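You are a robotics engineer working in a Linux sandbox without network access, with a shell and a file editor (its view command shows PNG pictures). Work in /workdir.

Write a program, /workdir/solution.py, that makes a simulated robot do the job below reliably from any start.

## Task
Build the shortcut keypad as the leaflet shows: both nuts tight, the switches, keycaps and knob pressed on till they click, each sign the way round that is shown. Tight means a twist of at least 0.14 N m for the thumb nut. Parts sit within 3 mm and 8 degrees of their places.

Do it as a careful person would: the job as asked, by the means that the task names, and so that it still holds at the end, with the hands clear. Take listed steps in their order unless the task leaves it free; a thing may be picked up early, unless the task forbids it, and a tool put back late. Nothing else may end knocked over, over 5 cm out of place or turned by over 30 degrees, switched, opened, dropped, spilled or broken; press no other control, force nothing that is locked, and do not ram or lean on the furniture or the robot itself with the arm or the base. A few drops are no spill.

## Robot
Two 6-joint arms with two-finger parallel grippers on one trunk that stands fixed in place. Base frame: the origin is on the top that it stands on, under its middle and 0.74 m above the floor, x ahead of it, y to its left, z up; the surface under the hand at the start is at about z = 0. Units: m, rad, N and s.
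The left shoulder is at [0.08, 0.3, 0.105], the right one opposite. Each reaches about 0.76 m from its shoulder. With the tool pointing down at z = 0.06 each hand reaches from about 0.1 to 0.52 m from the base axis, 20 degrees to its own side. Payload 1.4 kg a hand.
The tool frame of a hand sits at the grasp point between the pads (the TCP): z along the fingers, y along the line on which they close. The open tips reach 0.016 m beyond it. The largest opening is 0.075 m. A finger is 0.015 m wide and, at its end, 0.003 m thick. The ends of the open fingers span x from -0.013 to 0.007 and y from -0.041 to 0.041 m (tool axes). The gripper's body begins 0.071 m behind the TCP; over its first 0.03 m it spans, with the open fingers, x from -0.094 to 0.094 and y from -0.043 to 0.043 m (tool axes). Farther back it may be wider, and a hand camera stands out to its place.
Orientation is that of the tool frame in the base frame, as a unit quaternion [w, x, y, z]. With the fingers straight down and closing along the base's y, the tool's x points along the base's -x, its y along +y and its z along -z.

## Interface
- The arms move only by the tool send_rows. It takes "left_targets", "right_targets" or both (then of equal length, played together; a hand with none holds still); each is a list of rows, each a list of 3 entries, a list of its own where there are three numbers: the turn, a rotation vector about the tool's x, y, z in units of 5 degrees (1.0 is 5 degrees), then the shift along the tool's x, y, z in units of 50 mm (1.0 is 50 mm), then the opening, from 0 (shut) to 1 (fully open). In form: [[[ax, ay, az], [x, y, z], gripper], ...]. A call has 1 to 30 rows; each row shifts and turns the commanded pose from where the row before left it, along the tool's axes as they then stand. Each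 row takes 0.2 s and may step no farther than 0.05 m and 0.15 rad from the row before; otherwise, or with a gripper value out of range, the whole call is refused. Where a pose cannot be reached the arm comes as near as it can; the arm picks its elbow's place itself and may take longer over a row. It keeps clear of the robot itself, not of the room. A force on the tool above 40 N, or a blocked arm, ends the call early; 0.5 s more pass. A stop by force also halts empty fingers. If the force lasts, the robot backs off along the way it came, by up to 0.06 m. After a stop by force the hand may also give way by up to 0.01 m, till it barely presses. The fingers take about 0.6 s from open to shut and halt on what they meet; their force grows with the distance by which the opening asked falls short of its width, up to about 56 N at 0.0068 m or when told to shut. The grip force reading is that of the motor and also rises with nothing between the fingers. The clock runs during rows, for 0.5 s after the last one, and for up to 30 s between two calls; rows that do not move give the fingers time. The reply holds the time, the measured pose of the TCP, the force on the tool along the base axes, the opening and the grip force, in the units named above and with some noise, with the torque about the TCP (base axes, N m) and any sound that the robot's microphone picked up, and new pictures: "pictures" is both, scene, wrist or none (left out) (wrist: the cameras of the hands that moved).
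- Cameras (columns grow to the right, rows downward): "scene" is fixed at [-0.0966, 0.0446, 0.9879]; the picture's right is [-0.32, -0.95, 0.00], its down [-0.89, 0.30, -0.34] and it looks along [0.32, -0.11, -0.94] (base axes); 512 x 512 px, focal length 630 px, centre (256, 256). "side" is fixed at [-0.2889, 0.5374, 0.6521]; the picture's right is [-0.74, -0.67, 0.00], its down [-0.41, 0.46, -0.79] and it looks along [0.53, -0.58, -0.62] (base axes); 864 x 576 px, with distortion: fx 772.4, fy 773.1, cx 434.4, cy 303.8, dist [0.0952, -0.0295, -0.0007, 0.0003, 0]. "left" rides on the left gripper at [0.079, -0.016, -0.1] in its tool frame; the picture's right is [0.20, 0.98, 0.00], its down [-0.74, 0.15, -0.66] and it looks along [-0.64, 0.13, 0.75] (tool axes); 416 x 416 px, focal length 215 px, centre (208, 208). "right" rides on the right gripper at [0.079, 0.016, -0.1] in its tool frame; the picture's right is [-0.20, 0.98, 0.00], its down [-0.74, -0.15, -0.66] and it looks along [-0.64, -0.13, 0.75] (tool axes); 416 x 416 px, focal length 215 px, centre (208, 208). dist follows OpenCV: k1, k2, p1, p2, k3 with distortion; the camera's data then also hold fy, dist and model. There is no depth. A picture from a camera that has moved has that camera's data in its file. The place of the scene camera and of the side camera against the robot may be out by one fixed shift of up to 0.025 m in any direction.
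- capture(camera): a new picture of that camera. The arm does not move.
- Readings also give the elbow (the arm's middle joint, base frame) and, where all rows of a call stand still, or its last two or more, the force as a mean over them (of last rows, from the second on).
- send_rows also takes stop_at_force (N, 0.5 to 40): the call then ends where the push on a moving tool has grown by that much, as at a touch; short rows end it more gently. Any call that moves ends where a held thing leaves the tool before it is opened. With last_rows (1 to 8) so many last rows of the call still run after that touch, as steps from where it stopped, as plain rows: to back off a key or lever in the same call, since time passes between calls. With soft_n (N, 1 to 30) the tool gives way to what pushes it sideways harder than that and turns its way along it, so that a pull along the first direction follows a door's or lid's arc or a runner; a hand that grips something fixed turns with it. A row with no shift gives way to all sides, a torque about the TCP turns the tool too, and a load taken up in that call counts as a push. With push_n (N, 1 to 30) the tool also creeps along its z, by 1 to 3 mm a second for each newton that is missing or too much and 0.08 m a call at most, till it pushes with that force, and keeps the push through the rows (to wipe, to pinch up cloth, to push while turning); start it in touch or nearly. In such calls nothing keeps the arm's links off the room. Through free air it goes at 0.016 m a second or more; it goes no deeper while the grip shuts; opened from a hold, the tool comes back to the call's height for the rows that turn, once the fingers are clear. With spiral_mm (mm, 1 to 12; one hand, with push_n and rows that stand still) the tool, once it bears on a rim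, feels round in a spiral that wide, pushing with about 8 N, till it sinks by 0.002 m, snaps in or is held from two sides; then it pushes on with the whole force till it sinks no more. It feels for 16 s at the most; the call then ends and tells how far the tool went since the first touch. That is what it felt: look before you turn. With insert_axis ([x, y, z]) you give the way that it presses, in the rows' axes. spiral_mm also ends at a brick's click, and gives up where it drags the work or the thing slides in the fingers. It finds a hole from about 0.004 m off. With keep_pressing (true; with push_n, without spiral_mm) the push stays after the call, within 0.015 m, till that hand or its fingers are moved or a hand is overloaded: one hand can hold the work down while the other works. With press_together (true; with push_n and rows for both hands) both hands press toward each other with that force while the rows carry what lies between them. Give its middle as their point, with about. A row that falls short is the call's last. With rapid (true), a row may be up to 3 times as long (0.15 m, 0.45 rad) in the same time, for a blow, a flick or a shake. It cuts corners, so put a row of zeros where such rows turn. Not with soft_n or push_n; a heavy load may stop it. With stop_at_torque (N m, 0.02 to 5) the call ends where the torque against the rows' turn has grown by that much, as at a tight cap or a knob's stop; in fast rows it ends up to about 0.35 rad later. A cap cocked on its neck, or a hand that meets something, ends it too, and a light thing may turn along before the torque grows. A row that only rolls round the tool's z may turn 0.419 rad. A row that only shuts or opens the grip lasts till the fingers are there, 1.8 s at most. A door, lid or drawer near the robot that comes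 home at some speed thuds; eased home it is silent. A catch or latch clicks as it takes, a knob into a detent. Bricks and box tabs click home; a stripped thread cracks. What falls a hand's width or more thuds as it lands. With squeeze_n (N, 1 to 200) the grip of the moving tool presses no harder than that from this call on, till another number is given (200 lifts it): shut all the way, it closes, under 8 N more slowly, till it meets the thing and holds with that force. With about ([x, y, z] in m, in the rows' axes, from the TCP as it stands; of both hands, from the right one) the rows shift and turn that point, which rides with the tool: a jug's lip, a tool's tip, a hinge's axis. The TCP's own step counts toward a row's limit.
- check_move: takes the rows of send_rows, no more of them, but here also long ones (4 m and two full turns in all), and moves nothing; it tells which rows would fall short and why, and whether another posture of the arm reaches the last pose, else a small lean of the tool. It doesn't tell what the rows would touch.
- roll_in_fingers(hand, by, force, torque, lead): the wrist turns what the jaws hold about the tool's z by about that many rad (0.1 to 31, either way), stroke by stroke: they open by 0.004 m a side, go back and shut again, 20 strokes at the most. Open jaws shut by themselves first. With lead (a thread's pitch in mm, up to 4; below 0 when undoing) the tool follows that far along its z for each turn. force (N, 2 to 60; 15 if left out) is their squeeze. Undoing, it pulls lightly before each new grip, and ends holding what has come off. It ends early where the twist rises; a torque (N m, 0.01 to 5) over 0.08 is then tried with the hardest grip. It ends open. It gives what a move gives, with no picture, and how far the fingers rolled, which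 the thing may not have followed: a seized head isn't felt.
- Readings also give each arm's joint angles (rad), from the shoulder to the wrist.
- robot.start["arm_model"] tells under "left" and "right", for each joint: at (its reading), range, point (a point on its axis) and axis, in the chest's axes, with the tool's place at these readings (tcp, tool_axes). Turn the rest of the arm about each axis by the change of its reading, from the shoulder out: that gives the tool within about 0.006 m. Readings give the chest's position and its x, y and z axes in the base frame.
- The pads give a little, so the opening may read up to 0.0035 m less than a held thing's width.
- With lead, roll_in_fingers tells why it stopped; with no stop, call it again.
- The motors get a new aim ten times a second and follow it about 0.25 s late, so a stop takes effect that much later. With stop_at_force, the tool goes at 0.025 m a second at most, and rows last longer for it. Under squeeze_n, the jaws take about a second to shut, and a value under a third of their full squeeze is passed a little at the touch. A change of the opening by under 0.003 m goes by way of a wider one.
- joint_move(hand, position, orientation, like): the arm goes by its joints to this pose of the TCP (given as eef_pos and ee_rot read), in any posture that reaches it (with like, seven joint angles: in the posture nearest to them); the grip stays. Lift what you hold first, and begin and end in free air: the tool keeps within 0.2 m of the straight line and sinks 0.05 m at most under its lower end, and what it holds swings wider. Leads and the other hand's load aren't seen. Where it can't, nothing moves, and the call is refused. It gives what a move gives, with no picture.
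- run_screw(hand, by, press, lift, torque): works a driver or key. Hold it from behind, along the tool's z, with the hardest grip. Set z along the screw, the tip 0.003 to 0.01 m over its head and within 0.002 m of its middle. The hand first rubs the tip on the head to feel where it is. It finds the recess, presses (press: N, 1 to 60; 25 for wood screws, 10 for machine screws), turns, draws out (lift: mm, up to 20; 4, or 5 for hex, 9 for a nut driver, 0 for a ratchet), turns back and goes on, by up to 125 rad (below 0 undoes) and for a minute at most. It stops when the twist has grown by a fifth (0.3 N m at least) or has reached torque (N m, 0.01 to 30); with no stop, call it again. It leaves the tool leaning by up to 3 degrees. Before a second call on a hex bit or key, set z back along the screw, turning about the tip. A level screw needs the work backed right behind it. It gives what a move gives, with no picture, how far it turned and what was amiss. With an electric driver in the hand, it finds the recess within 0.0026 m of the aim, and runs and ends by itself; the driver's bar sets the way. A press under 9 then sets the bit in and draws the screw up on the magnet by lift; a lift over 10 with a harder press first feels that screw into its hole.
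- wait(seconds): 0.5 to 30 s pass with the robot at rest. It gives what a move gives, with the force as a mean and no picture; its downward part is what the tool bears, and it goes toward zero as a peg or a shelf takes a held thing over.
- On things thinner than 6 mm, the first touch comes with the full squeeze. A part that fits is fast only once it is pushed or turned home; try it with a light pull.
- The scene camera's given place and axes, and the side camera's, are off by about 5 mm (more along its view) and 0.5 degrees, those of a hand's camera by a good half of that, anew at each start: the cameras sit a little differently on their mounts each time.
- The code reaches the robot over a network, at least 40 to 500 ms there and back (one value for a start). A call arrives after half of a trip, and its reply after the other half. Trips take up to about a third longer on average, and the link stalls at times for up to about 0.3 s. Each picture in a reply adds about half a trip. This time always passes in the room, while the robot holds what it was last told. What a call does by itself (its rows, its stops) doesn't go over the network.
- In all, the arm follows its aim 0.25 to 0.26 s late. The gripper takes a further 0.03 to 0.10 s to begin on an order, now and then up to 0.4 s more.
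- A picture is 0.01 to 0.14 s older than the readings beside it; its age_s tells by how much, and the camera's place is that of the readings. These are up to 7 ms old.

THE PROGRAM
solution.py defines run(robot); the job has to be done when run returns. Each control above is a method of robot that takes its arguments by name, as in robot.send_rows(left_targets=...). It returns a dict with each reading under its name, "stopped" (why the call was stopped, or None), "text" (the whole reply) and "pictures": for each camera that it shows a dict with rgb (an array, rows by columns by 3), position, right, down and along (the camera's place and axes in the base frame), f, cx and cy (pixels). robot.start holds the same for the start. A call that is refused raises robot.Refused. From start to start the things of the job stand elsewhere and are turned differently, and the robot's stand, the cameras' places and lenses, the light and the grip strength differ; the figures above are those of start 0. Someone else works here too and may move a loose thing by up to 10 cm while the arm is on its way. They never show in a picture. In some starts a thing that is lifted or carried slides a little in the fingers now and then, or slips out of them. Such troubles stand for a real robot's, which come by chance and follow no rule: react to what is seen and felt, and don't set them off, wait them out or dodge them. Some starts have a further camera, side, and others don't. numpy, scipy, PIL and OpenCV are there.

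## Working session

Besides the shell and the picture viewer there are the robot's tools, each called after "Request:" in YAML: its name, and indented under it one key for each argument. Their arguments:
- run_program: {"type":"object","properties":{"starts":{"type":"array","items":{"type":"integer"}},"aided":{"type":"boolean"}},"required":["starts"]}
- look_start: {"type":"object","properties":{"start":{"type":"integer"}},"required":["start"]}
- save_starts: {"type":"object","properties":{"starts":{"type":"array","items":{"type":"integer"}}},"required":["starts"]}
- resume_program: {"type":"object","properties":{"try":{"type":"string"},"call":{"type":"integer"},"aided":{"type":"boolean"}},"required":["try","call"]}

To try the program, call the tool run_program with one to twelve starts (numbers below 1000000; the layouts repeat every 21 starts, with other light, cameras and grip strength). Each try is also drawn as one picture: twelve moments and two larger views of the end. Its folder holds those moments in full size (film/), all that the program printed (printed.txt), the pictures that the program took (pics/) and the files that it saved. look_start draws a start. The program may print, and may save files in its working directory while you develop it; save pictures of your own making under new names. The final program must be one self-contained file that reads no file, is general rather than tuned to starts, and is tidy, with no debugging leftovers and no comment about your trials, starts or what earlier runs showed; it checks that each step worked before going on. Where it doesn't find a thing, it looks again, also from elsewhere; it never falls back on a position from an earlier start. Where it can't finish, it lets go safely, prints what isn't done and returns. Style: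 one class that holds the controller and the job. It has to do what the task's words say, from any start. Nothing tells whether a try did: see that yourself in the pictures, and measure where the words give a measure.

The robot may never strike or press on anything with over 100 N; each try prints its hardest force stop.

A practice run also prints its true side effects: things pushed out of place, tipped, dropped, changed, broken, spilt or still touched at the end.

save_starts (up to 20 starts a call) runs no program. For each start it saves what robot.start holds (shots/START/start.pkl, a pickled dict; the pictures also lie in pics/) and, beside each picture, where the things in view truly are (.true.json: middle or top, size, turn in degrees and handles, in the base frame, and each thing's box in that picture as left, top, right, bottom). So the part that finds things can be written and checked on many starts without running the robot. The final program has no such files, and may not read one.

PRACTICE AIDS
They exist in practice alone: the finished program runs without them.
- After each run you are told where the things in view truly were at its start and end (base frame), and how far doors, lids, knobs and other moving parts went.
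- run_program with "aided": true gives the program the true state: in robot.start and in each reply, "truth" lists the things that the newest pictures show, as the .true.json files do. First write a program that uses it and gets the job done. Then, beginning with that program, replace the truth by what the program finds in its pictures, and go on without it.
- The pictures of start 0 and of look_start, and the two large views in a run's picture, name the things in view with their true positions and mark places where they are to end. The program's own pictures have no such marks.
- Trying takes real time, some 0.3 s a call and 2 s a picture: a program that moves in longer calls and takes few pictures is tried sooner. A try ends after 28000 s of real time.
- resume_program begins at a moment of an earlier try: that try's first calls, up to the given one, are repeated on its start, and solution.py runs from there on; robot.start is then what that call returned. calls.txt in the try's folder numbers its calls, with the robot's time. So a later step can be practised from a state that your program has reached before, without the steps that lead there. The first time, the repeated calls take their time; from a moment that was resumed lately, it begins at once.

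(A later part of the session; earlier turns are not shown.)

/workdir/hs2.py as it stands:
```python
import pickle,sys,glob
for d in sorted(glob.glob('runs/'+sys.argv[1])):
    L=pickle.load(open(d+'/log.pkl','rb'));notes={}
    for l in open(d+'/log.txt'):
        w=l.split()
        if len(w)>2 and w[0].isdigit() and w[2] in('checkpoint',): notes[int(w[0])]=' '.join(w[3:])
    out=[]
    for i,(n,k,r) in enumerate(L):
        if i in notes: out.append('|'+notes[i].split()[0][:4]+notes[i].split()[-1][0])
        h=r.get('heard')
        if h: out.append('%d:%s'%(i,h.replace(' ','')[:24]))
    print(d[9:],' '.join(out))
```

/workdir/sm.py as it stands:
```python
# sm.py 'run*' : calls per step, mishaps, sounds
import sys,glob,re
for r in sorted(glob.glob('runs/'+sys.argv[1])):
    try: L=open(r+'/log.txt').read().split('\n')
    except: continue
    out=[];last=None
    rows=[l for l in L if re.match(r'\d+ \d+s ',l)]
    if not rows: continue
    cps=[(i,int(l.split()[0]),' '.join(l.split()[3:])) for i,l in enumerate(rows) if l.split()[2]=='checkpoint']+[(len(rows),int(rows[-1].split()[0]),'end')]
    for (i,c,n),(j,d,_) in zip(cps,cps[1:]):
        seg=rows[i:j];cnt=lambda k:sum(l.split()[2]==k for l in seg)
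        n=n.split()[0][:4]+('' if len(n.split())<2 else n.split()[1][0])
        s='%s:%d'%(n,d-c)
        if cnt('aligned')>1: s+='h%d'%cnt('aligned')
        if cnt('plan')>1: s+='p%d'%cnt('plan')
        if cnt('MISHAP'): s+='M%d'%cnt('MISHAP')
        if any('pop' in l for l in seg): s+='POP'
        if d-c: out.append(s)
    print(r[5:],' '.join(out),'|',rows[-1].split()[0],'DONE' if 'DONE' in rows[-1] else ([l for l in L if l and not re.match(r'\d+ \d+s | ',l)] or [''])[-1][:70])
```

Request:
run_program:
  starts: [130,132,136,137,139,140,141,142,143,144,145,146]
  aided: true

```text
start 130: the program ran to its end; ended at 1313 s after 977 calls; force stops 0; side effects: none; picture: runs/059_start130/film.png
truly, at the start (base frame, m): keypad base middle [0.197, -0.121, 0.019], turned -1.0 degrees; circuit board middle [0.377, 0.032, 0.015], turned -106.0 degrees; switch plate middle [0.419, -0.099, 0.012], turned -89.0 degrees; thumb nut middle [0.237, 0.086, 0.007], turned 18.0 degrees; thumb nut middle [0.295, 0.24, 0.007], turned 139.0 degrees; red key switch middle [0.125, -0.007, 0.008], turned 159.0 degrees; blue key switch middle [0.282, -0.271, 0.008], turned -159.0 degrees; yellow key switch middle [0.288, -0.045, 0.008], turned -152.0 degrees; green key switch middle [0.107, 0.137, 0.008], turned 30.0 degrees; brown key switch middle [0.298, 0.002, 0.008], turned 175.0 degrees; teal keycap middle [0.123, -0.385, 0.006], turned 31.0 degrees; orange keycap middle [0.171, -0.305, 0.006], turned -69.0 degrees; purple keycap middle [0.247, -0.031, 0.006], turned -33.0 degrees; pink keycap middle [0.144, -0.261, 0.006], turned -88.0 degrees; cream keycap middle [0.178, -0.216, 0.006], turned 90.0 degrees; knurled knob middle [0.225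, -0.36, 0.009], turned -159.0 degrees
truly, at the end (base frame, m): keypad base middle [0.197, -0.121, 0.019], turned -1.0 degrees; circuit board middle [0.197, -0.114, 0.027], turned -1.0 degrees; switch plate middle [0.197, -0.114, 0.023], turned 179.0 degrees; thumb nut middle [0.102, -0.113, 0.032], turned -22.0 degrees; thumb nut middle [0.292, -0.115, 0.032], turned 44.0 degrees; red key switch middle [0.137, -0.114, 0.028], turned 89.0 degrees; blue key switch middle [0.161, -0.114, 0.028], turned 179.0 degrees; yellow key switch middle [0.185, -0.114, 0.028], turned 179.0 degrees; green key switch middle [0.209, -0.114, 0.028], turned -1.0 degrees; brown key switch middle [0.233, -0.115, 0.028], turned 179.0 degrees; teal keycap middle [0.137, -0.114, 0.037], turned -1.0 degrees; orange keycap middle [0.161, -0.114, 0.037], turned 0.0 degrees; purple keycap middle [0.185, -0.114, 0.037], turned -1.0 degrees; pink keycap middle [0.09, -0.212, 0.006], turned -78.0 degrees; cream keycap middle [0.178, -0.216, 0.006], turned 90.0 degrees; knurled knob middle [0.225, -0.36, 0.009], turned -159.0 degrees
Trying again: the second nut slipped out of the fingers
Stopped: no hand can reach the pink keycap
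Not done: pink keycap, cream keycap, knob
cpu 123

start 132: the program ran to its end; ended at 2298 s after 1452 calls; force stops 0; side effects: kp cap cream is still touched; picture: runs/059_start132/film.png
truly, at the start (base frame, m): keypad base middle [0.263, -0.046, 0.019], turned -93.0 degrees; circuit board middle [0.347, 0.0, 0.019], turned -90.0 degrees; switch plate middle [0.42, 0.008, 0.012], turned -87.0 degrees; thumb nut middle [0.12, 0.158, 0.007], turned 100.0 degrees; thumb nut middle [0.134, 0.327, 0.007], turned 157.0 degrees; red key switch middle [0.296, 0.275, 0.008], turned -45.0 degrees; blue key switch middle [0.35, 0.2, 0.008], turned -9.0 degrees; yellow key switch middle [0.171, 0.258, 0.008], turned -158.0 degrees; green key switch middle [0.338, 0.135, 0.008], turned 4.0 degrees; brown key switch middle [0.147, 0.081, 0.008], turned 124.0 degrees; teal keycap middle [0.099, -0.16, 0.006], turned -95.0 degrees; orange keycap middle [0.155, -0.298, 0.006], turned -67.0 degrees; purple keycap middle [0.289, 0.137, 0.006], turned -104.0 degrees; pink keycap middle [0.059, -0.102, 0.006], turned -94.0 degrees; cream keycap middle [0.139, -0.062, 0.006], turned -23.0 degrees; knurled knob middle [0.242, -0.22, 0.009], turned -172.0 degrees
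truly, at the end (base frame, m): keypad base middle [0.262, -0.045, 0.019], turned -94.0 degrees; circuit board middle [0.269, -0.046, 0.027], turned -93.0 degrees; switch plate middle [0.269, -0.046, 0.023], turned -93.0 degrees; thumb nut middle [0.263, -0.141, 0.032], turned 59.0 degrees; thumb nut middle [0.275, 0.049, 0.032], turned 150.0 degrees; red key switch middle [0.273, 0.014, 0.028], turned -93.0 degrees; blue key switch middle [0.271, -0.01, 0.028], turned -3.0 degrees; yellow key switch middle [0.27, -0.034, 0.028], turned 177.0 degrees; green key switch middle [0.269, -0.058, 0.028], turned -4.0 degrees; brown key switch middle [0.265, -0.094, 0.051], turned 176.0 degrees; teal keycap middle [0.273, 0.014, 0.037], turned -94.0 degrees; orange keycap middle [0.271, -0.01, 0.037], turned -93.0 degrees; purple keycap middle [0.27, -0.034, 0.037], turned -94.0 degrees; pink keycap middle [0.269, -0.058, 0.037], turned -93.0 degrees; cream keycap middle [0.265, -0.093, 0.061], turned -95.0 degrees; knurled knob middle [0.242, -0.22, 0.009], turned -172.0 degrees
Trying again: the cream keycap does not go in
Trying again: the cream keycap does not go in
Trying again: the cream keycap does not go in
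Trying again: the cream keycap does not go in
cpu 147

start 136: the program ran to its end; ended at 1880 s after 1165 calls; force stops 0; side effects: none; picture: runs/059_start136/film.png
truly, at the start (base frame, m): keypad base middle [0.246, 0.096, 0.019], turned -91.0 degrees; circuit board middle [0.38, 0.178, 0.017], turned 73.0 degrees; switch plate middle [0.429, 0.093, 0.012], turned -93.0 degrees; thumb nut middle [0.239, 0.367, 0.007], turned -111.0 degrees; thumb nut middle [0.116, 0.243, 0.007], turned 99.0 degrees; red key switch middle [0.231, 0.43, 0.008], turned -119.0 degrees; blue key switch middle [0.3, 0.349, 0.008], turned 20.0 degrees; yellow key switch middle [0.219, 0.242, 0.008], turned 117.0 degrees; green key switch middle [0.151, 0.341, 0.008], turned 16.0 degrees; brown key switch middle [0.27, 0.307, 0.008], turned -2.0 degrees; teal keycap middle [0.195, -0.076, 0.006], turned 63.0 degrees; orange keycap middle [0.23, -0.237, 0.006], turned -108.0 degrees; purple keycap middle [0.078, -0.132, 0.006], turned -36.0 degrees; pink keycap middle [0.321, -0.15, 0.006], turned 155.0 degrees; cream keycap middle [0.277, -0.095, 0.006], turned 152.0 degrees; knurled knob middle [0.351, -0.073, 0.009], turned 125.0 degrees
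truly, at the end (base frame, m): keypad base middle [0.246, 0.095, 0.019], turned -91.0 degrees; circuit board middle [0.253, 0.095, 0.027], turned -92.0 degrees; switch plate middle [0.253, 0.095, 0.023], turned -92.0 degrees; thumb nut middle [0.255, 0.19, 0.032], turned -141.0 degrees; thumb nut middle [0.251, 0.0, 0.032], turned -105.0 degrees; red key switch middle [0.254, 0.155, 0.028], turned 178.0 degrees; blue key switch middle [0.254, 0.131, 0.028], turned -2.0 degrees; green key switch middle [0.252, 0.083, 0.028], turned -92.0 degrees; brown key switch middle [0.334, 0.007, 0.008], turned -1.0 degrees; teal keycap middle [0.254, 0.155, 0.037], turned -91.0 degrees; orange keycap middle [0.254, 0.131, 0.037], turned -92.0 degrees; purple keycap middle [0.253, 0.107, 0.037], turned -90.0 degrees; pink keycap middle [0.252, 0.083, 0.037], turned -92.0 degrees; cream keycap middle [0.334, 0.017, 0.01], turned -90.0 degrees; knurled knob middle [0.351, -0.073, 0.009], turned 125.0 degrees; brass nut middle [0.225, -0.405, 0.007], turned -90.0 degrees
Trying again: the cream keycap does not go in
Stopped: the cream keycap could not be fitted
Not done: cream keycap, knob
cpu 156

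start 137: the program ran to its end; ended at 1269 s after 978 calls; force stops 1, the hardest at 40 N; side effects: none; picture: runs/059_start137/film.png
truly, at the start (base frame, m): keypad base middle [0.232, -0.081, 0.019], turned -77.0 degrees; circuit board middle [0.352, -0.102, 0.019], turned -95.0 degrees; switch plate middle [0.455, -0.108, 0.01], turned -85.0 degrees; thumb nut middle [0.045, 0.073, 0.007], turned 32.0 degrees; thumb nut middle [0.341, 0.089, 0.007], turned -116.0 degrees; red key switch middle [0.234, -0.259, 0.008], turned -53.0 degrees; blue key switch middle [0.417, 0.141, 0.008], turned -136.0 degrees; yellow key switch middle [0.312, 0.141, 0.008], turned -30.0 degrees; green key switch middle [0.104, 0.176, 0.008], turned -142.0 degrees; brown key switch middle [0.16, 0.108, 0.008], turned 77.0 degrees; teal keycap middle [0.137, -0.035, 0.006], turned 95.0 degrees; orange keycap middle [0.26, -0.38, 0.006], turned 161.0 degrees; purple keycap middle [0.139, -0.246, 0.006], turned -72.0 degrees; pink keycap middle [0.289, -0.229, 0.006], turned 1.0 degrees; cream keycap middle [0.397, -0.317, 0.006], turned -53.0 degrees; knurled knob middle [0.116, -0.15, 0.009], turned -84.0 degrees
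truly, at the end (base frame, m): keypad base middle [0.226, -0.083, 0.019], turned -81.0 degrees; circuit board middle [0.244, 0.174, 0.009], turned -92.0 degrees; switch plate middle [0.455, -0.108, 0.01], turned -85.0 degrees; thumb nut middle [0.045, 0.073, 0.007], turned 32.0 degrees; thumb nut middle [0.341, 0.089, 0.007], turned -116.0 degrees; red key switch middle [0.234, -0.259, 0.008], turned -53.0 degrees; blue key switch middle [0.417, 0.141, 0.008], turned -136.0 degrees; yellow key switch middle [0.312, 0.141, 0.008], turned -30.0 degrees; green key switch middle [0.104, 0.176, 0.008], turned -142.0 degrees; brown key switch middle [0.16, 0.108, 0.008], turned 77.0 degrees; teal keycap middle [0.137, -0.035, 0.006], turned 95.0 degrees; orange keycap middle [0.26, -0.38, 0.006], turned 161.0 degrees; purple keycap middle [0.139, -0.246, 0.006], turned -72.0 degrees; pink keycap middle [0.289, -0.229, 0.006], turned 1.0 degrees; cream keycap middle [0.397, -0.317, 0.006], turned -53.0 degrees; knurled knob middle [0.117, -0.15, 0.009], turned -83.0 degrees
Trying again: the board does not go in
Trying again: the board slipped out of the fingers
Trying again: the right arm was stopped: stopped in row 7 (right hand): the force on the tool passed its limit at 40 N (the readings are from after the stop); the commanded pose is now the measured one
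Trying again: the fingers missed the board
Trying again: the board slipped out of the fingers
Trying again: the board does not go in
Trying again: the board does not go in
Stopped: the board could not be fitted
Not done: board, plate, first nut, second nut, yellow switch, blue switch, red switch, green switch, brown switch, teal keycap, orange keycap, purple keycap, pink keycap, cream keycap, knob
cpu 166

start 139: the program ran to its end; ended at 1831 s after 1451 calls; force stops 0; side effects: none; picture: runs/059_start139/film.png
truly, at the start (base frame, m): keypad base middle [0.157, 0.022, 0.019], turned 89.0 degrees; circuit board middle [0.302, -0.014, 0.019], turned -103.0 degrees; switch plate middle [0.377, -0.05, 0.012], turned -90.0 degrees; thumb nut middle [0.387, 0.142, 0.007], turned 11.0 degrees; thumb nut middle [0.055, 0.135, 0.007], turned 169.0 degrees; red key switch middle [0.165, 0.179, 0.008], turned -162.0 degrees; blue key switch middle [0.098, 0.167, 0.008], turned 20.0 degrees; yellow key switch middle [0.281, 0.263, 0.008], turned -150.0 degrees; green key switch middle [0.302, 0.153, 0.008], turned -16.0 degrees; brown key switch middle [0.12, 0.203, 0.008], turned 39.0 degrees; teal keycap middle [0.32, -0.369, 0.006], turned 68.0 degrees; orange keycap middle [0.151, -0.141, 0.006], turned 44.0 degrees; purple keycap middle [0.302, -0.328, 0.006], turned -105.0 degrees; pink keycap middle [0.051, -0.143, 0.006], turned -61.0 degrees; cream keycap middle [0.112, -0.215, 0.006], turned -58.0 degrees; knurled knob middle [0.388, -0.194, 0.009], turned -119.0 degrees
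truly, at the end (base frame, m): keypad base middle [0.181, 0.03, 0.019], turned 76.0 degrees; circuit board middle [0.175, 0.031, 0.027], turned 76.0 degrees; switch plate middle [0.175, 0.032, 0.023], turned -104.0 degrees; thumb nut middle [0.198, 0.124, 0.032], turned -53.0 degrees; thumb nut middle [0.151, -0.06, 0.032], turned 121.0 degrees; red key switch middle [0.16, -0.027, 0.028], turned -104.0 degrees; blue key switch middle [0.166, -0.003, 0.028], turned 76.0 degrees; yellow key switch middle [0.172, 0.02, 0.028], turned 166.0 degrees; green key switch middle [0.178, 0.043, 0.028], turned -14.0 degrees; brown key switch middle [0.184, 0.066, 0.028], turned 75.0 degrees; teal keycap middle [0.16, -0.027, 0.037], turned 76.0 degrees; orange keycap middle [0.166, -0.003, 0.037], turned 75.0 degrees; purple keycap middle [0.172, 0.02, 0.037], turned 76.0 degrees; pink keycap middle [0.178, 0.043, 0.037], turned 77.0 degrees; cream keycap middle [0.261, -0.081, 0.006], turned -45.0 degrees; new tweeter middle [0.25, 0.64, 0.018], turned -90.0 degrees
Trying again: the second nut does not go in
Trying again: the second nut does not go in
Trying again: the second nut slipped out of the fingers
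Trying again: the fingers missed the brown switch
Trying again: the fingers missed the brown switch
Trying again: the brown switch is not between the fingers
Trying again: the orange keycap slipped out of the fingers
cpu 174

start 140: the program ran to its end; ended at 1913 s after 1451 calls; force stops 0; side effects: none; picture: runs/059_start140/film.png
truly, at the start (base frame, m): keypad base middle [0.248, 0.005, 0.019], turned -102.0 degrees; circuit board middle [0.347, 0.0, 0.019], turned -90.0 degrees; switch plate middle [0.423, 0.007, 0.012], turned -96.0 degrees; thumb nut middle [0.156, 0.202, 0.007], turned -36.0 degrees; thumb nut middle [0.437, 0.218, 0.007], turned -100.0 degrees; red key switch middle [0.256, 0.208, 0.008], turned -170.0 degrees; blue key switch middle [0.294, 0.177, 0.008], turned 166.0 degrees; yellow key switch middle [0.202, 0.208, 0.008], turned -72.0 degrees; green key switch middle [0.189, 0.278, 0.008], turned 45.0 degrees; brown key switch middle [0.335, 0.205, 0.008], turned -56.0 degrees; teal keycap middle [0.212, -0.237, 0.006], turned -129.0 degrees; orange keycap middle [0.093, -0.115, 0.006], turned -116.0 degrees; purple keycap middle [0.066, -0.023, 0.006], turned -87.0 degrees; pink keycap middle [0.415, -0.181, 0.006], turned 168.0 degrees; cream keycap middle [0.165, -0.146, 0.006], turned 130.0 degrees; knurled knob middle [0.282, -0.205, 0.009], turned 82.0 degrees
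truly, at the end (base frame, m): keypad base middle [0.248, 0.006, 0.019], turned -102.0 degrees; circuit board middle [0.255, 0.004, 0.027], turned -102.0 degrees; switch plate middle [0.254, 0.004, 0.023], turned -102.0 degrees; thumb nut middle [0.234, -0.089, 0.032], turned -87.0 degrees; thumb nut middle [0.275, 0.097, 0.032], turned -148.0 degrees; red key switch middle [0.267, 0.063, 0.028], turned 168.0 degrees; blue key switch middle [0.262, 0.04, 0.028], turned 167.0 degrees; yellow key switch middle [0.342, 0.144, 0.008], turned -89.0 degrees; green key switch middle [0.252, -0.007, 0.028], turned -103.0 degrees; brown key switch middle [0.247, -0.031, 0.028], turned -103.0 degrees; teal keycap middle [0.267, 0.063, 0.037], turned -102.0 degrees; orange keycap middle [0.262, 0.04, 0.037], turned -101.0 degrees; purple keycap middle [0.342, 0.154, 0.01], turned -88.0 degrees; pink keycap middle [0.415, -0.181, 0.006], turned 168.0 degrees; cream keycap middle [0.165, -0.146, 0.006], turned 130.0 degrees; knurled knob middle [0.282, -0.205, 0.009], turned 82.0 degrees
Trying again: the purple keycap does not go in
Trying again: the purple keycap does not go in
Trying again: the purple keycap does not go in
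cpu 144

start 141: the program ran to its end; ended at 2310 s after 1452 calls; force stops 0; side effects: none; picture: runs/059_start141/film.png
truly, at the start (base frame, m): keypad base middle [0.226, -0.076, 0.019], turned -91.0 degrees; circuit board middle [0.415, 0.14, 0.009], turned 70.0 degrees; switch plate middle [0.427, -0.1, 0.012], turned -90.0 degrees; thumb nut middle [0.253, 0.247, 0.007], turned -65.0 degrees; thumb nut middle [0.304, 0.065, 0.007], turned -105.0 degrees; red key switch middle [0.311, -0.008, 0.008], turned 91.0 degrees; blue key switch middle [0.307, -0.094, 0.008], turned -110.0 degrees; yellow key switch middle [0.31, -0.052, 0.008], turned -60.0 degrees; green key switch middle [0.157, 0.273, 0.008], turned -86.0 degrees; brown key switch middle [0.216, 0.097, 0.008], turned 180.0 degrees; teal keycap middle [0.083, -0.166, 0.006], turned 76.0 degrees; orange keycap middle [0.21, -0.248, 0.006], turned -26.0 degrees; purple keycap middle [0.145, -0.128, 0.006], turned -155.0 degrees; pink keycap middle [0.118, -0.254, 0.006], turned 71.0 degrees; cream keycap middle [0.301, -0.345, 0.006], turned -62.0 degrees; knurled knob middle [0.308, -0.227, 0.009], turned -4.0 degrees
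truly, at the end (base frame, m): keypad base middle [0.225, -0.076, 0.019], turned -92.0 degrees; circuit board middle [0.232, -0.076, 0.027], turned -92.0 degrees; switch plate middle [0.232, -0.076, 0.023], turned -92.0 degrees; thumb nut middle [0.228, -0.172, 0.032], turned -111.0 degrees; thumb nut middle [0.235, 0.018, 0.032], turned -137.0 degrees; red key switch middle [0.234, -0.017, 0.028], turned 88.0 degrees; blue key switch middle [0.233, -0.04, 0.028], turned -92.0 degrees; yellow key switch middle [0.232, -0.064, 0.028], turned -2.0 degrees; green key switch middle [0.231, -0.088, 0.028], turned -2.0 degrees; brown key switch middle [0.23, -0.123, 0.033], turned -95.0 degrees; teal keycap middle [0.234, -0.017, 0.037], turned -92.0 degrees; orange keycap middle [0.233, -0.04, 0.037], turned -91.0 degrees; purple keycap middle [0.232, -0.064, 0.037], turned -92.0 degrees; pink keycap middle [0.231, -0.088, 0.037], turned -92.0 degrees; cream keycap middle [0.23, -0.123, 0.043], turned -95.0 degrees; knurled knob middle [0.308, -0.227, 0.009], turned -4.0 degrees
Trying again: the cream keycap does not go in
Trying again: the cream keycap does not go in
Trying again: the fingers do not come down beside the cream keycap
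cpu 180

start 142: the program ran to its end; ended at 1872 s after 1357 calls; force stops 0; side effects: none; picture: runs/059_start142/film.png
truly, at the start (base frame, m): keypad base middle [0.248, 0.0, 0.019], turned -90.0 degrees; circuit board middle [0.152, -0.173, 0.009], turned -178.0 degrees; switch plate middle [0.419, -0.008, 0.012], turned -88.0 degrees; thumb nut middle [0.288, 0.272, 0.007], turned -7.0 degrees; thumb nut middle [0.23, 0.274, 0.007], turned -111.0 degrees; red key switch middle [0.285, 0.186, 0.008], turned -85.0 degrees; blue key switch middle [0.141, -0.005, 0.008], turned -91.0 degrees; yellow key switch middle [0.325, 0.207, 0.008], turned 6.0 degrees; green key switch middle [0.355, 0.263, 0.008], turned -74.0 degrees; brown key switch middle [0.159, 0.217, 0.008], turned 4.0 degrees; teal keycap middle [0.401, -0.308, 0.006], turned 33.0 degrees; orange keycap middle [0.236, -0.313, 0.006], turned 41.0 degrees; purple keycap middle [0.136, 0.05, 0.006], turned 138.0 degrees; pink keycap middle [0.419, -0.166, 0.006], turned -167.0 degrees; cream keycap middle [0.44, -0.247, 0.006], turned 32.0 degrees; knurled knob middle [0.34, 0.116, 0.009], turned 25.0 degrees
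truly, at the end (base frame, m): keypad base middle [0.248, 0.0, 0.019], turned -90.0 degrees; circuit board middle [0.255, 0.0, 0.027], turned -90.0 degrees; switch plate middle [0.255, 0.0, 0.023], turned -90.0 degrees; thumb nut middle [0.254, 0.095, 0.032], turned -43.0 degrees; thumb nut middle [0.255, -0.095, 0.032], turned -145.0 degrees; red key switch middle [0.255, 0.06, 0.028], turned -90.0 degrees; blue key switch middle [0.255, 0.036, 0.028], turned -90.0 degrees; yellow key switch middle [0.255, 0.012, 0.028], turned 0.0 degrees; green key switch middle [0.255, -0.012, 0.028], turned -90.0 degrees; brown key switch middle [0.327, -0.144, 0.008], turned -129.0 degrees; teal keycap middle [0.255, 0.06, 0.037], turned -89.0 degrees; orange keycap middle [0.255, 0.036, 0.037], turned -89.0 degrees; purple keycap middle [0.255, 0.012, 0.037], turned -90.0 degrees; pink keycap middle [0.255, -0.012, 0.037], turned -90.0 degrees; cream keycap middle [0.319, -0.138, 0.01], turned 141.0 degrees; knurled knob middle [0.34, 0.116, 0.009], turned 25.0 degrees
Trying again: the fingers missed the board
Trying again: the cream keycap does not go in
Stopped: the cream keycap could not be fitted
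Not done: cream keycap, knob
cpu 174

start 143: the program ran to its end; ended at 2611 s after 1451 calls; force stops 0; side effects: none; picture: runs/059_start143/film.png
truly, at the start (base frame, m): keypad base middle [0.261, -0.001, 0.019], turned -93.0 degrees; circuit board middle [0.347, 0.0, 0.019], turned -90.0 degrees; switch plate middle [0.422, -0.001, 0.012], turned -83.0 degrees; thumb nut middle [0.35, 0.212, 0.007], turned -135.0 degrees; thumb nut middle [0.373, 0.283, 0.007], turned -48.0 degrees; red key switch middle [0.19, 0.282, 0.008], turned 40.0 degrees; blue key switch middle [0.073, 0.081, 0.008], turned -24.0 degrees; yellow key switch middle [0.15, 0.03, 0.008], turned -171.0 degrees; green key switch middle [0.26, 0.384, 0.008], turned 23.0 degrees; brown key switch middle [0.247, 0.265, 0.008], turned 176.0 degrees; teal keycap middle [0.174, -0.057, 0.006], turned 61.0 degrees; orange keycap middle [0.338, -0.24, 0.006], turned 173.0 degrees; purple keycap middle [0.334, -0.292, 0.006], turned -82.0 degrees; pink keycap middle [0.317, -0.145, 0.006], turned -145.0 degrees; cream keycap middle [0.239, -0.287, 0.006], turned 121.0 degrees; knurled knob middle [0.146, -0.172, 0.009], turned -9.0 degrees
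truly, at the end (base frame, m): keypad base middle [0.26, -0.001, 0.019], turned -92.0 degrees; circuit board middle [0.268, -0.001, 0.027], turned -92.0 degrees; switch plate middle [0.267, -0.001, 0.023], turned -92.0 degrees; thumb nut middle [0.272, 0.094, 0.032], turned -170.0 degrees; thumb nut middle [0.263, -0.096, 0.032], turned -80.0 degrees; red key switch middle [0.27, 0.059, 0.028], turned -92.0 degrees; blue key switch middle [0.269, 0.035, 0.028], turned -92.0 degrees; yellow key switch middle [0.268, 0.011, 0.028], turned 178.0 degrees; green key switch middle [0.267, -0.013, 0.028], turned -3.0 degrees; brown key switch middle [0.144, 0.067, 0.008], turned -43.0 degrees; teal keycap middle [0.27, 0.059, 0.037], turned -92.0 degrees; orange keycap middle [0.269, 0.035, 0.037], turned -92.0 degrees; purple keycap middle [0.268, 0.011, 0.037], turned -93.0 degrees; pink keycap middle [0.267, -0.013, 0.037], turned -92.0 degrees; cream keycap middle [0.151, 0.074, 0.01], turned 47.0 degrees; knurled knob middle [0.146, -0.172, 0.009], turned -9.0 degrees
Trying again: the cream keycap does not go in
Trying again: the cream keycap does not go in
cpu 149

start 144: the program ran to its end; ended at 2154 s after 1371 calls; force stops 0; side effects: none; picture: runs/059_start144/film.png
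truly, at the start (base frame, m): keypad base middle [0.26, 0.005, 0.019], turned -87.0 degrees; circuit board middle [0.353, 0.008, 0.019], turned -89.0 degrees; switch plate middle [0.421, 0.001, 0.012], turned -88.0 degrees; thumb nut middle [0.229, 0.191, 0.007], turned 140.0 degrees; thumb nut middle [0.151, 0.255, 0.007], turned 61.0 degrees; red key switch middle [0.371, 0.227, 0.008], turned 88.0 degrees; blue key switch middle [0.188, 0.375, 0.008], turned -164.0 degrees; yellow key switch middle [0.131, 0.151, 0.008], turned 130.0 degrees; green key switch middle [0.305, 0.192, 0.008], turned 129.0 degrees; brown key switch middle [0.159, 0.053, 0.008], turned -129.0 degrees; teal keycap middle [0.126, -0.169, 0.006], turned -12.0 degrees; orange keycap middle [0.323, -0.177, 0.006], turned -37.0 degrees; purple keycap middle [0.441, -0.225, 0.006], turned 97.0 degrees; pink keycap middle [0.18, -0.21, 0.006], turned 115.0 degrees; cream keycap middle [0.229, -0.301, 0.006], turned 30.0 degrees; knurled knob middle [0.287, -0.244, 0.009], turned 170.0 degrees
truly, at the end (base frame, m): keypad base middle [0.258, 0.006, 0.019], turned -87.0 degrees; circuit board middle [0.266, 0.006, 0.027], turned -87.0 degrees; switch plate middle [0.265, 0.006, 0.023], turned -87.0 degrees; thumb nut middle [0.26, 0.101, 0.032], turned 120.0 degrees; thumb nut middle [0.271, -0.089, 0.032], turned 55.0 degrees; red key switch middle [0.262, 0.066, 0.028], turned 93.0 degrees; blue key switch middle [0.264, 0.042, 0.028], turned -177.0 degrees; yellow key switch middle [0.265, 0.018, 0.028], turned 93.0 degrees; green key switch middle [0.266, -0.006, 0.028], turned 93.0 degrees; brown key switch middle [0.155, 0.081, 0.008], turned -90.0 degrees; teal keycap middle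 [0.262, 0.066, 0.037], turned -87.0 degrees; orange keycap middle [0.264, 0.042, 0.037], turned -87.0 degrees; purple keycap middle [0.265, 0.018, 0.037], turned -87.0 degrees; pink keycap middle [0.266, -0.006, 0.037], turned -87.0 degrees; cream keycap middle [0.165, 0.081, 0.01], turned -1.0 degrees; knurled knob middle [0.287, -0.244, 0.009], turned 170.0 degrees
Trying again: the fingers missed the brown switch
Trying again: the cream keycap does not go in
Trying again: the cream keycap does not go in
Stopped: the cream keycap could not be fitted
Not done: cream keycap, knob
cpu 158

start 145: the program ran to its end; ended at 1196 s after 941 calls; force stops 0; side effects: none; picture: runs/059_start145/film.png
truly, at the start (base frame, m): keypad base middle [0.238, -0.069, 0.019], turned -91.0 degrees; circuit board middle [0.383, -0.226, 0.015], turned 131.0 degrees; switch plate middle [0.453, -0.126, 0.012], turned -84.0 degrees; thumb nut middle [0.346, -0.093, 0.007], turned -158.0 degrees; thumb nut middle [0.1, 0.03, 0.007], turned 75.0 degrees; red key switch middle [0.389, 0.02, 0.008], turned -174.0 degrees; blue key switch middle [0.146, 0.138, 0.008], turned 93.0 degrees; yellow key switch middle [0.266, 0.188, 0.008], turned 3.0 degrees; green key switch middle [0.345, 0.138, 0.008], turned -83.0 degrees; brown key switch middle [0.484, 0.08, 0.008], turned -172.0 degrees; teal keycap middle [0.268, -0.308, 0.006], turned 100.0 degrees; orange keycap middle [0.14, -0.306, 0.006], turned -122.0 degrees; purple keycap middle [0.089, -0.122, 0.006], turned -67.0 degrees; pink keycap middle [0.239, -0.238, 0.006], turned 54.0 degrees; cream keycap middle [0.154, -0.115, 0.006], turned -146.0 degrees; knurled knob middle [0.285, 0.131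, 0.009], turned -142.0 degrees
truly, at the end (base frame, m): keypad base middle [0.236, -0.07, 0.019], turned -92.0 degrees; circuit board middle [0.243, -0.07, 0.027], turned -92.0 degrees; switch plate middle [0.243, -0.07, 0.023], turned -92.0 degrees; thumb nut middle [0.24, -0.165, 0.032], turned 175.0 degrees; thumb nut middle [0.246, 0.025, 0.032], turned 43.0 degrees; red key switch middle [0.245, -0.01, 0.028], turned 179.0 degrees; blue key switch middle [0.244, -0.034, 0.028], turned -2.0 degrees; yellow key switch middle [0.243, -0.058, 0.028], turned -1.0 degrees; green key switch middle [0.242, -0.082, 0.028], turned 178.0 degrees; brown key switch middle [0.242, -0.106, 0.028], turned -92.0 degrees; teal keycap middle [0.245, -0.01, 0.037], turned -91.0 degrees; orange keycap middle [0.244, -0.034, 0.037], turned -92.0 degrees; purple keycap middle [0.077, -0.199, 0.006], turned -72.0 degrees; pink keycap middle [0.239, -0.238, 0.006], turned 54.0 degrees; cream keycap middle [0.154, -0.115, 0.006], turned -146.0 degrees; knurled knob middle [0.285, 0.131, 0.009], turned -142.0 degrees
Trying again: the fingers missed the plate
Trying again: the fingers missed the purple keycap
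Stopped: no hand can reach the purple keycap
Not done: purple keycap, pink keycap, cream keycap, knob
cpu 118

start 146: the program ran to its end; ended at 2098 s after 1451 calls; force stops 0; side effects: kp cap cream is still touched; picture: runs/059_start146/film.png
truly, at the start (base frame, m): keypad base middle [0.234, -0.076, 0.019], turned -93.0 degrees; circuit board middle [0.355, -0.057, 0.019], turned -106.0 degrees; switch plate middle [0.427, -0.1, 0.012], turned -90.0 degrees; thumb nut middle [0.195, 0.134, 0.007], turned -120.0 degrees; thumb nut middle [0.438, 0.091, 0.007], turned -103.0 degrees; red key switch middle [0.09, -0.159, 0.008], turned -6.0 degrees; blue key switch middle [0.303, 0.158, 0.008], turned 178.0 degrees; yellow key switch middle [0.147, -0.135, 0.008], turned -129.0 degrees; green key switch middle [0.157, 0.16, 0.008], turned 171.0 degrees; brown key switch middle [0.201, 0.203, 0.008], turned -3.0 degrees; teal keycap middle [0.354, -0.223, 0.006], turned -68.0 degrees; orange keycap middle [0.33, -0.321, 0.006], turned 147.0 degrees; purple keycap middle [0.205, -0.328, 0.006], turned -113.0 degrees; pink keycap middle [0.249, -0.255, 0.006], turned -7.0 degrees; cream keycap middle [0.132, -0.205, 0.006], turned -148.0 degrees; knurled knob middle [0.397, -0.386, 0.009], turned 173.0 degrees
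truly, at the end (base frame, m): keypad base middle [0.232, -0.076, 0.019], turned -94.0 degrees; circuit board middle [0.239, -0.077, 0.027], turned -94.0 degrees; switch plate middle [0.239, -0.077, 0.023], turned -94.0 degrees; thumb nut middle [0.245, 0.018, 0.032], turned -156.0 degrees; thumb nut middle [0.233, -0.172, 0.032], turned -107.0 degrees; red key switch middle [0.243, -0.017, 0.028], turned 86.0 degrees; blue key switch middle [0.241, -0.041, 0.028], turned 176.0 degrees; yellow key switch middle [0.24, -0.065, 0.028], turned -94.0 degrees; green key switch middle [0.238, -0.089, 0.027], turned 86.0 degrees; brown key switch middle [0.237, -0.12, 0.048], turned 86.0 degrees; teal keycap middle [0.243, -0.017, 0.037], turned -94.0 degrees; orange keycap middle [0.241, -0.041, 0.037], turned -94.0 degrees; purple keycap middle [0.24, -0.065, 0.037], turned -93.0 degrees; pink keycap middle [0.238, -0.089, 0.037], turned -94.0 degrees; cream keycap middle [0.237, -0.12, 0.057], turned -93.0 degrees; knurled knob middle [0.397, -0.386, 0.009], turned 173.0 degrees
Trying again: the cream keycap does not go in
Trying again: the cream keycap does not go in
cpu 149
```

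```bash
cd /workdir; python sm.py '059*'; python hs2.py '059*'
```

```text
059_start130 boar:33 plat:33 firsn:118 secon:162p3M1 yells:126POP blues:40 reds:37 grees:31 brows:36 tealk:66p2 orank:41 purpk:35 pinkk:189 | 977 
059_start132 boar:38 plat:33 firsn:154p2 secon:106 yells:56p2 blues:38 reds:34 grees:49 brows:37 tealk:71p3 orank:76p2 purpk:35 pinkk:71h2p2 creak:622h38p7M4POP | 1450 
059_start136 boar:30 plat:26 firsn:113 secon:134p2 yells:41 blues:34 reds:41 grees:73p3 brows:37 tealk:30 orank:61p2 purpk:32 pinkk:57p2 creak:426h9p20M1POP | 1165 
059_start137 boar:948h64p14M7 | 978 
059_start139 boar:29 plat:29 firsn:122 secon:463h19p4M3 yells:132POP blues:79p2 reds:33 grees:32 brows:247p12M3 tealk:48h2 orank:67p2M1 purpk:42h2 pinkk:52p2 creak:45p2 | 1450 
059_start140 boar:62h3 plat:31 firsn:133p2 secon:111 yells:153POP blues:39 reds:31 grees:145POP brows:39 tealk:68p3 orank:37 purpk:570h25p12M3POP | 1449 
059_start141 boar:52h3 plat:30 firsn:117 secon:166h3p2 yells:136POP blues:36 reds:44 grees:68p2 brows:48 tealk:75p3 orank:61p2 purpk:29 pinkk:89p3 creak:469h17p10M3POP | 1450 
059_start142 boar:140p4M1 plat:28 firsn:104 secon:141h3 yells:145POP blues:46 reds:36 grees:46 brows:37 tealk:58p2 orank:74p3 purpk:51h2 pinkk:29 creak:392h9p20M1POP | 1357 
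059_start143 boar:30 plat:26 firsn:137p2 secon:116 yells:155POP blues:142POP reds:39 grees:166 brows:40 tealk:60p2 orank:38 purpk:32 pinkk:34 creak:404h17p10M2POP | 1449 
059_start144 boar:31 plat:26 firsn:111 secon:177p3 yells:145POP blues:34 reds:41 grees:32 brows:77p2M1 tealk:47h2 orank:45 purpk:36 pinkk:29 creak:510h17p19M2POP | 1371 
059_start145 boar:47h2 plat:67p2M1 firsn:111 secon:120 yells:46 blues:41 reds:55 grees:46 brows:69p2 tealk:34 orank:79p2 purpk:196M1 | 941 
059_start146 boar:25 plat:30 firsn:119 secon:153p3 yells:118POP blues:42 reds:48 grees:188h2 brows:73p2 tealk:41 orank:40 purpk:36 pinkk:69h2p2 creak:438h19p7M2POP | 1450 
start130 |boarb |platp |firsn |secon |yells 408:snap 410:pop 452:snap |blues 539:snap |reds 576:snap |grees 607:snap |brows 643:snap |tealk 710:snap |orank 751:snap |purpk 786:snap |pinkk
start132 |boarb |platp |firsn |secon |yells 413:snap |blues 451:snap |reds 485:snap |grees 535:snap |brows 572:snap |tealk 644:snap |orank 720:snap |purpk 755:snap |pinkk 826:snap |creak 857:snap 859:pop
start136 |boarb |platp |firsn |secon |yells 371:snap |blues 405:snap |reds 446:snap |grees 519:snap |brows 555:snap |tealk 587:snap |orank 648:snap |purpk 680:snap |pinkk 737:snap |creak 778:snap 782:pop
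start137 |boarb
start139 |boarb |platp |firsn |secon |yells 705:snap 710:pop 750:snap |blues 881:snap |reds 914:snap |grees 946:snap |brows 1192:snap |tealk 1242:snap |orank 1309:snap |purpk 1351:snap |pinkk 1403:snap |creak
start140 |boarb |platp |firsn |secon |yells 406:snap 408:pop 453:snap |blues 555:snap |reds 587:snap |grees 628:snap 631:pop 675:snap |brows 770:snap |tealk 840:snap |orank 877:snap |purpk 932:snap 934:pop
start141 |boarb |platp |firsn |secon |yells 428:snap 433:pop 473:snap |blues 564:snap |reds 608:snap |grees 676:snap |brows 724:snap |tealk 800:snap |orank 861:snap |purpk 890:snap |pinkk 979:snap |creak 1040:snap 1044:pop
start142 |boarb |platp |firsn |secon |yells 477:snap 480:pop 529:snap |blues 631:snap |reds 667:snap |grees 713:snap |brows 749:snap |tealk 809:snap |orank 883:snap |purpk 934:snap |pinkk 963:snap |creak 1031:snap 1033:pop
start143 |boarb |platp |firsn |secon |yells 388:snap 394:pop 432:snap |blues 538:snap 541:pop 584:snap |reds 672:snap |grees 683:pop 708:snap 790:snap |brows 877:snap |tealk 939:snap |orank 977:snap |purpk 1009:snap |pinkk 1043:snap |creak 1073:snap 1075:pop
start144 |boarb |platp |firsn |secon |yells 412:snap 415:pop 456:snap |blues 550:snap |reds 591:snap |grees 623:snap |brows 700:snap |tealk 749:snap |orank 794:snap |purpk 830:snap |pinkk 859:snap |creak 916:snap 920:pop
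start145 |boarb |platp |firsn |secon |yells 414:snap |blues 459:snap |reds 514:snap |grees 560:snap |brows 629:snap |tealk 664:snap |orank 743:snap |purpk
start146 |boarb |platp |firsn |secon |yells 385:snap 388:pop 426:snap |blues 513:snap |reds 561:snap |grees 575:pop 614:snap 696:snap |brows 823:snap |tealk 865:snap |orank 905:snap |purpk 941:snap |pinkk 1010:snap |creak 1078:snap 1083:pop 1155:pop
```

```bash
cd /workdir; for r in 132 136 141 142 143; do echo == $r; awk '/checkpoint cream/{p=1} p' runs/059_start$r/log.txt | grep -E "rock|HARD|pressed|make_fast|eased|left \[|MISHAP|light" | sed 's/-0\.0/0/g; s/\.0\b//g' | cut -c1-110 | head -16; done
```

```text
== 132
850 1405s light 40
859 1420s rock [0, 1, 0] 1 [-7 6 1] [-0.2 1.4 10.1] ['pop']
860 1422s eased [-0.4 -0.3 -1 0.1 0.4 0.5] tool [-0.4 0.3] ['snap', 'pop'] | z31-43 t2
862 1425s left ['snap', 'pop'] | z32-43 t0
862 1425s make_fast 1 0
872 1438s pressed cream keycap True 9 ['snap', 'pop']
880 1451s pressed cream keycap True 9 ['snap', 'pop']
893 1467s rock [0, 0, 1] 2 [2 2 -2] [-0.8 -0.2 1.1] []
894 1468s rock [0, 0, 1] 4 [0 -1 -3] [-0.4 0.2 2.2] []
895 1470s rock [0, 0, 1] 6 [3 2 -4] [-0.9 0.8 1.3] []
896 1472s rock [0, 0, 1] 9 [3 -1 -8] [0.3 2 2.8] []
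897 1473s rock [0, 0, 1] 12 [-4 -2 -12] [0.5 2.4 2] []
899 1476s rock [1, 0, 0] 2 [2 2 2] [1.1 1.1 2.3] []
900 1478s rock [1, 0, 0] 4 [-1 5 1] [0.5 1.3 2.9] []
901 1479s rock [1, 0, 0] 6 [-3 7 2] [-0.5 -0.6 0.4] []
902 1481s rock [1, 0, 0] 9 [0 8 5] [0.6 1.2 2.3] []
== 136
765 1259s light 40
780 1281s rock [0, 1, 0] 1 [-9 3 3] [0.3 1.3 10.4] []
781 1282s rock [0, 1, 0] -1 [3 4 1] [-1.4 -1.6 8.6] []
782 1284s rock [0, 1, 0] 2 [-5 4 3] [-1.5 -0.1 11.5] ['pop']
783 1286s eased [-0.7 0.4 -2.5 -0.4 0.6 0.1] tool [-0.7 -0.4] ['snap', 'pop'] | z31-42 t1
785 1288s left ['snap', 'pop'] | z32-43 t0
785 1288s make_fast 1 0
800 1313s pressed cream keycap True 9 ['snap', 'pop']
809 1327s pressed cream keycap True 9 ['snap', 'pop']
822 1343s rock [1, 0, 0] 2 [2 4 -1] [0.5 -1 3.7] []
823 1344s rock [1, 0, 0] 4 [0 4 1] [0.8 -0.4 3] []
824 1346s rock [1, 0, 0] 6 [-3 6 1] [0.7 -2.3 4.3] []
825 1347s rock [1, 0, 0] 9 [0 5 -2] [-0.1 -1.1 2.7] []
826 1349s rock [1, 0, 0] 12 [0 8 -1] [-1.3 -1.6 2.8] []
828 1352s rock [0, 1, 0] 2 [-4 0 0] [0.1 1.1 1.8] []
829 1353s rock [0, 1, 0] 4 [-1 1 0] [-0.6 0.4 1.3] []
== 141
1029 1658s light 40
1042 1676s rock [0, 1, 0] 1 [-8 -4 -3] [0.2 2.7 12.1] []
1043 1677s rock [0, 1, 0] -1 [4 -2 1] [-1.8 0.3 10.8] []
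1044 1679s rock [0, 1, 0] 2 [-10 2 -2] [0.4 1.8 12.2] ['pop']
1045 1680s eased [0.1 0.3 -2 -0.3 0.5 0.2] tool [0.1 -0.3] ['snap', 'pop'] | z31-43 t1
1047 1683s left ['snap', 'pop'] | z32-43 t0
1047 1683s make_fast 1 0
1055 1694s pressed cream keycap True 9 ['snap', 'pop']
1069 1711s rock [0, 0, 1] 2 [0 -3 0] [-0.2 0.3 1.7] []
1070 1712s rock [0, 0, 1] 4 [0 1 -3] [0.3 0.2 1] []
1071 1714s rock [0, 0, 1] 6 [1 -3 -3] [1.2 0.5 0.7] []
1072 1715s rock [0, 0, 1] 9 [2 -3 -7] [0.3 1.4 1.1] []
1073 1717s rock [0, 0, 1] 12 [0 -4 -14] [-0.4 0.2 1.5] []
1075 1720s rock [1, 0, 0] 2 [1 2 2] [1.3 0.3 0.9] []
1076 1721s rock [1, 0, 0] 4 [-3 3 -4] [0.7 0.9 2] []
1077 1723s rock [1, 0, 0] 6 [-2 -3 3] [2.3 1.5 2.7] []
== 142
1016 1436s light 40
1033 1456s rock [0, 1, 0] 1 [-7 -4 0] [-1.3 1 8] ['pop']
1034 1457s eased [1.6 -0.4 -2.5 -0.6 0.1 0.4] tool [-1.6 -0.4] ['snap', 'pop'] | z31-43 t2
1036 1459s left ['snap', 'pop'] | z32-43 t0
1036 1459s make_fast 1 0
1050 1474s pressed cream keycap True 9 ['snap', 'pop']
1058 1485s pressed cream keycap True 9 ['snap', 'pop']
1078 1504s rock [1, 0, 0] 2 [-3 2 0] [0.2 -1 1.8] []
1079 1506s rock [1, 0, 0] 4 [-4 5 -2] [-0.1 -2.7 0.8] []
1080 1507s rock [1, 0, 0] 6 [-1 2 -3] [0.9 -2.1 1.9] []
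1081 1508s rock [1, 0, 0] 9 [-5 4 -2] [0.1 -0.8 0.4] []
1082 1509s rock [1, 0, 0] 12 [-1 6 -5] [0.3 -1.7 1.2] []
1084 1512s rock [0, 1, 0] 2 [-1 0 0] [-1.1 1.5 -0.7] []
1085 1513s rock [0, 1, 0] 4 [-3 0 1] [-0.4 1 -1.1] []
1086 1514s rock [0, 1, 0] 6 [-4 0 -3] [-1.2 2 0.3] []
1087 1516s rock [0, 1, 0] 9 [-5 -4 -2] [-0.2 2.5 -0.8] []
== 143
1064 1944s light 40
1075 1964s rock [0, 1, 0] 1 [-6 1 0] [-0.2 1.2 12.2] ['pop']
1076 1966s eased [-0.1 -0.4 -1.6 -0.2 0.2 0] tool [-0.1 0.4] ['snap', 'pop'] | z31-43 t1
1078 1969s left ['snap', 'pop'] | z32-43 t0
1078 1969s make_fast 1 0
1086 1981s pressed cream keycap True 9 ['snap', 'pop']
1103 2012s rock [0, 1, 0] 2 [-4 1 1] [-1.1 2.4 0.3] []
1104 2014s rock [0, 1, 0] 4 [0 2 -1] [-1.5 2.6 0] []
1105 2016s rock [0, 1, 0] 6 [-4 4 1] [0 1.2 1] []
1106 2017s rock [0, 1, 0] 9 [1 0 1] [-1.3 2.6 -0.1] []
1107 2019s rock [0, 1, 0] 12 [-6 0 -2] [-0.9 1.2 0.6] []
1109 2022s rock [0, 0, 1] 2 [-2 4 -1] [-1.1 -0.5 3.4] []
1110 2024s rock [0, 0, 1] 4 [-1 2 -7] [0.4 -1.2 4] []
1111 2025s rock [0, 0, 1] 6 [0 -1 -5] [0.1 -0.9 2.6] []
1112 2027s rock [0, 0, 1] 9 [0 1 -5] [0.2 -0.2 2.1] []
1113 2028s rock [0, 0, 1] 12 [-2 0 -13] [-1.2 2 0.1] []
```

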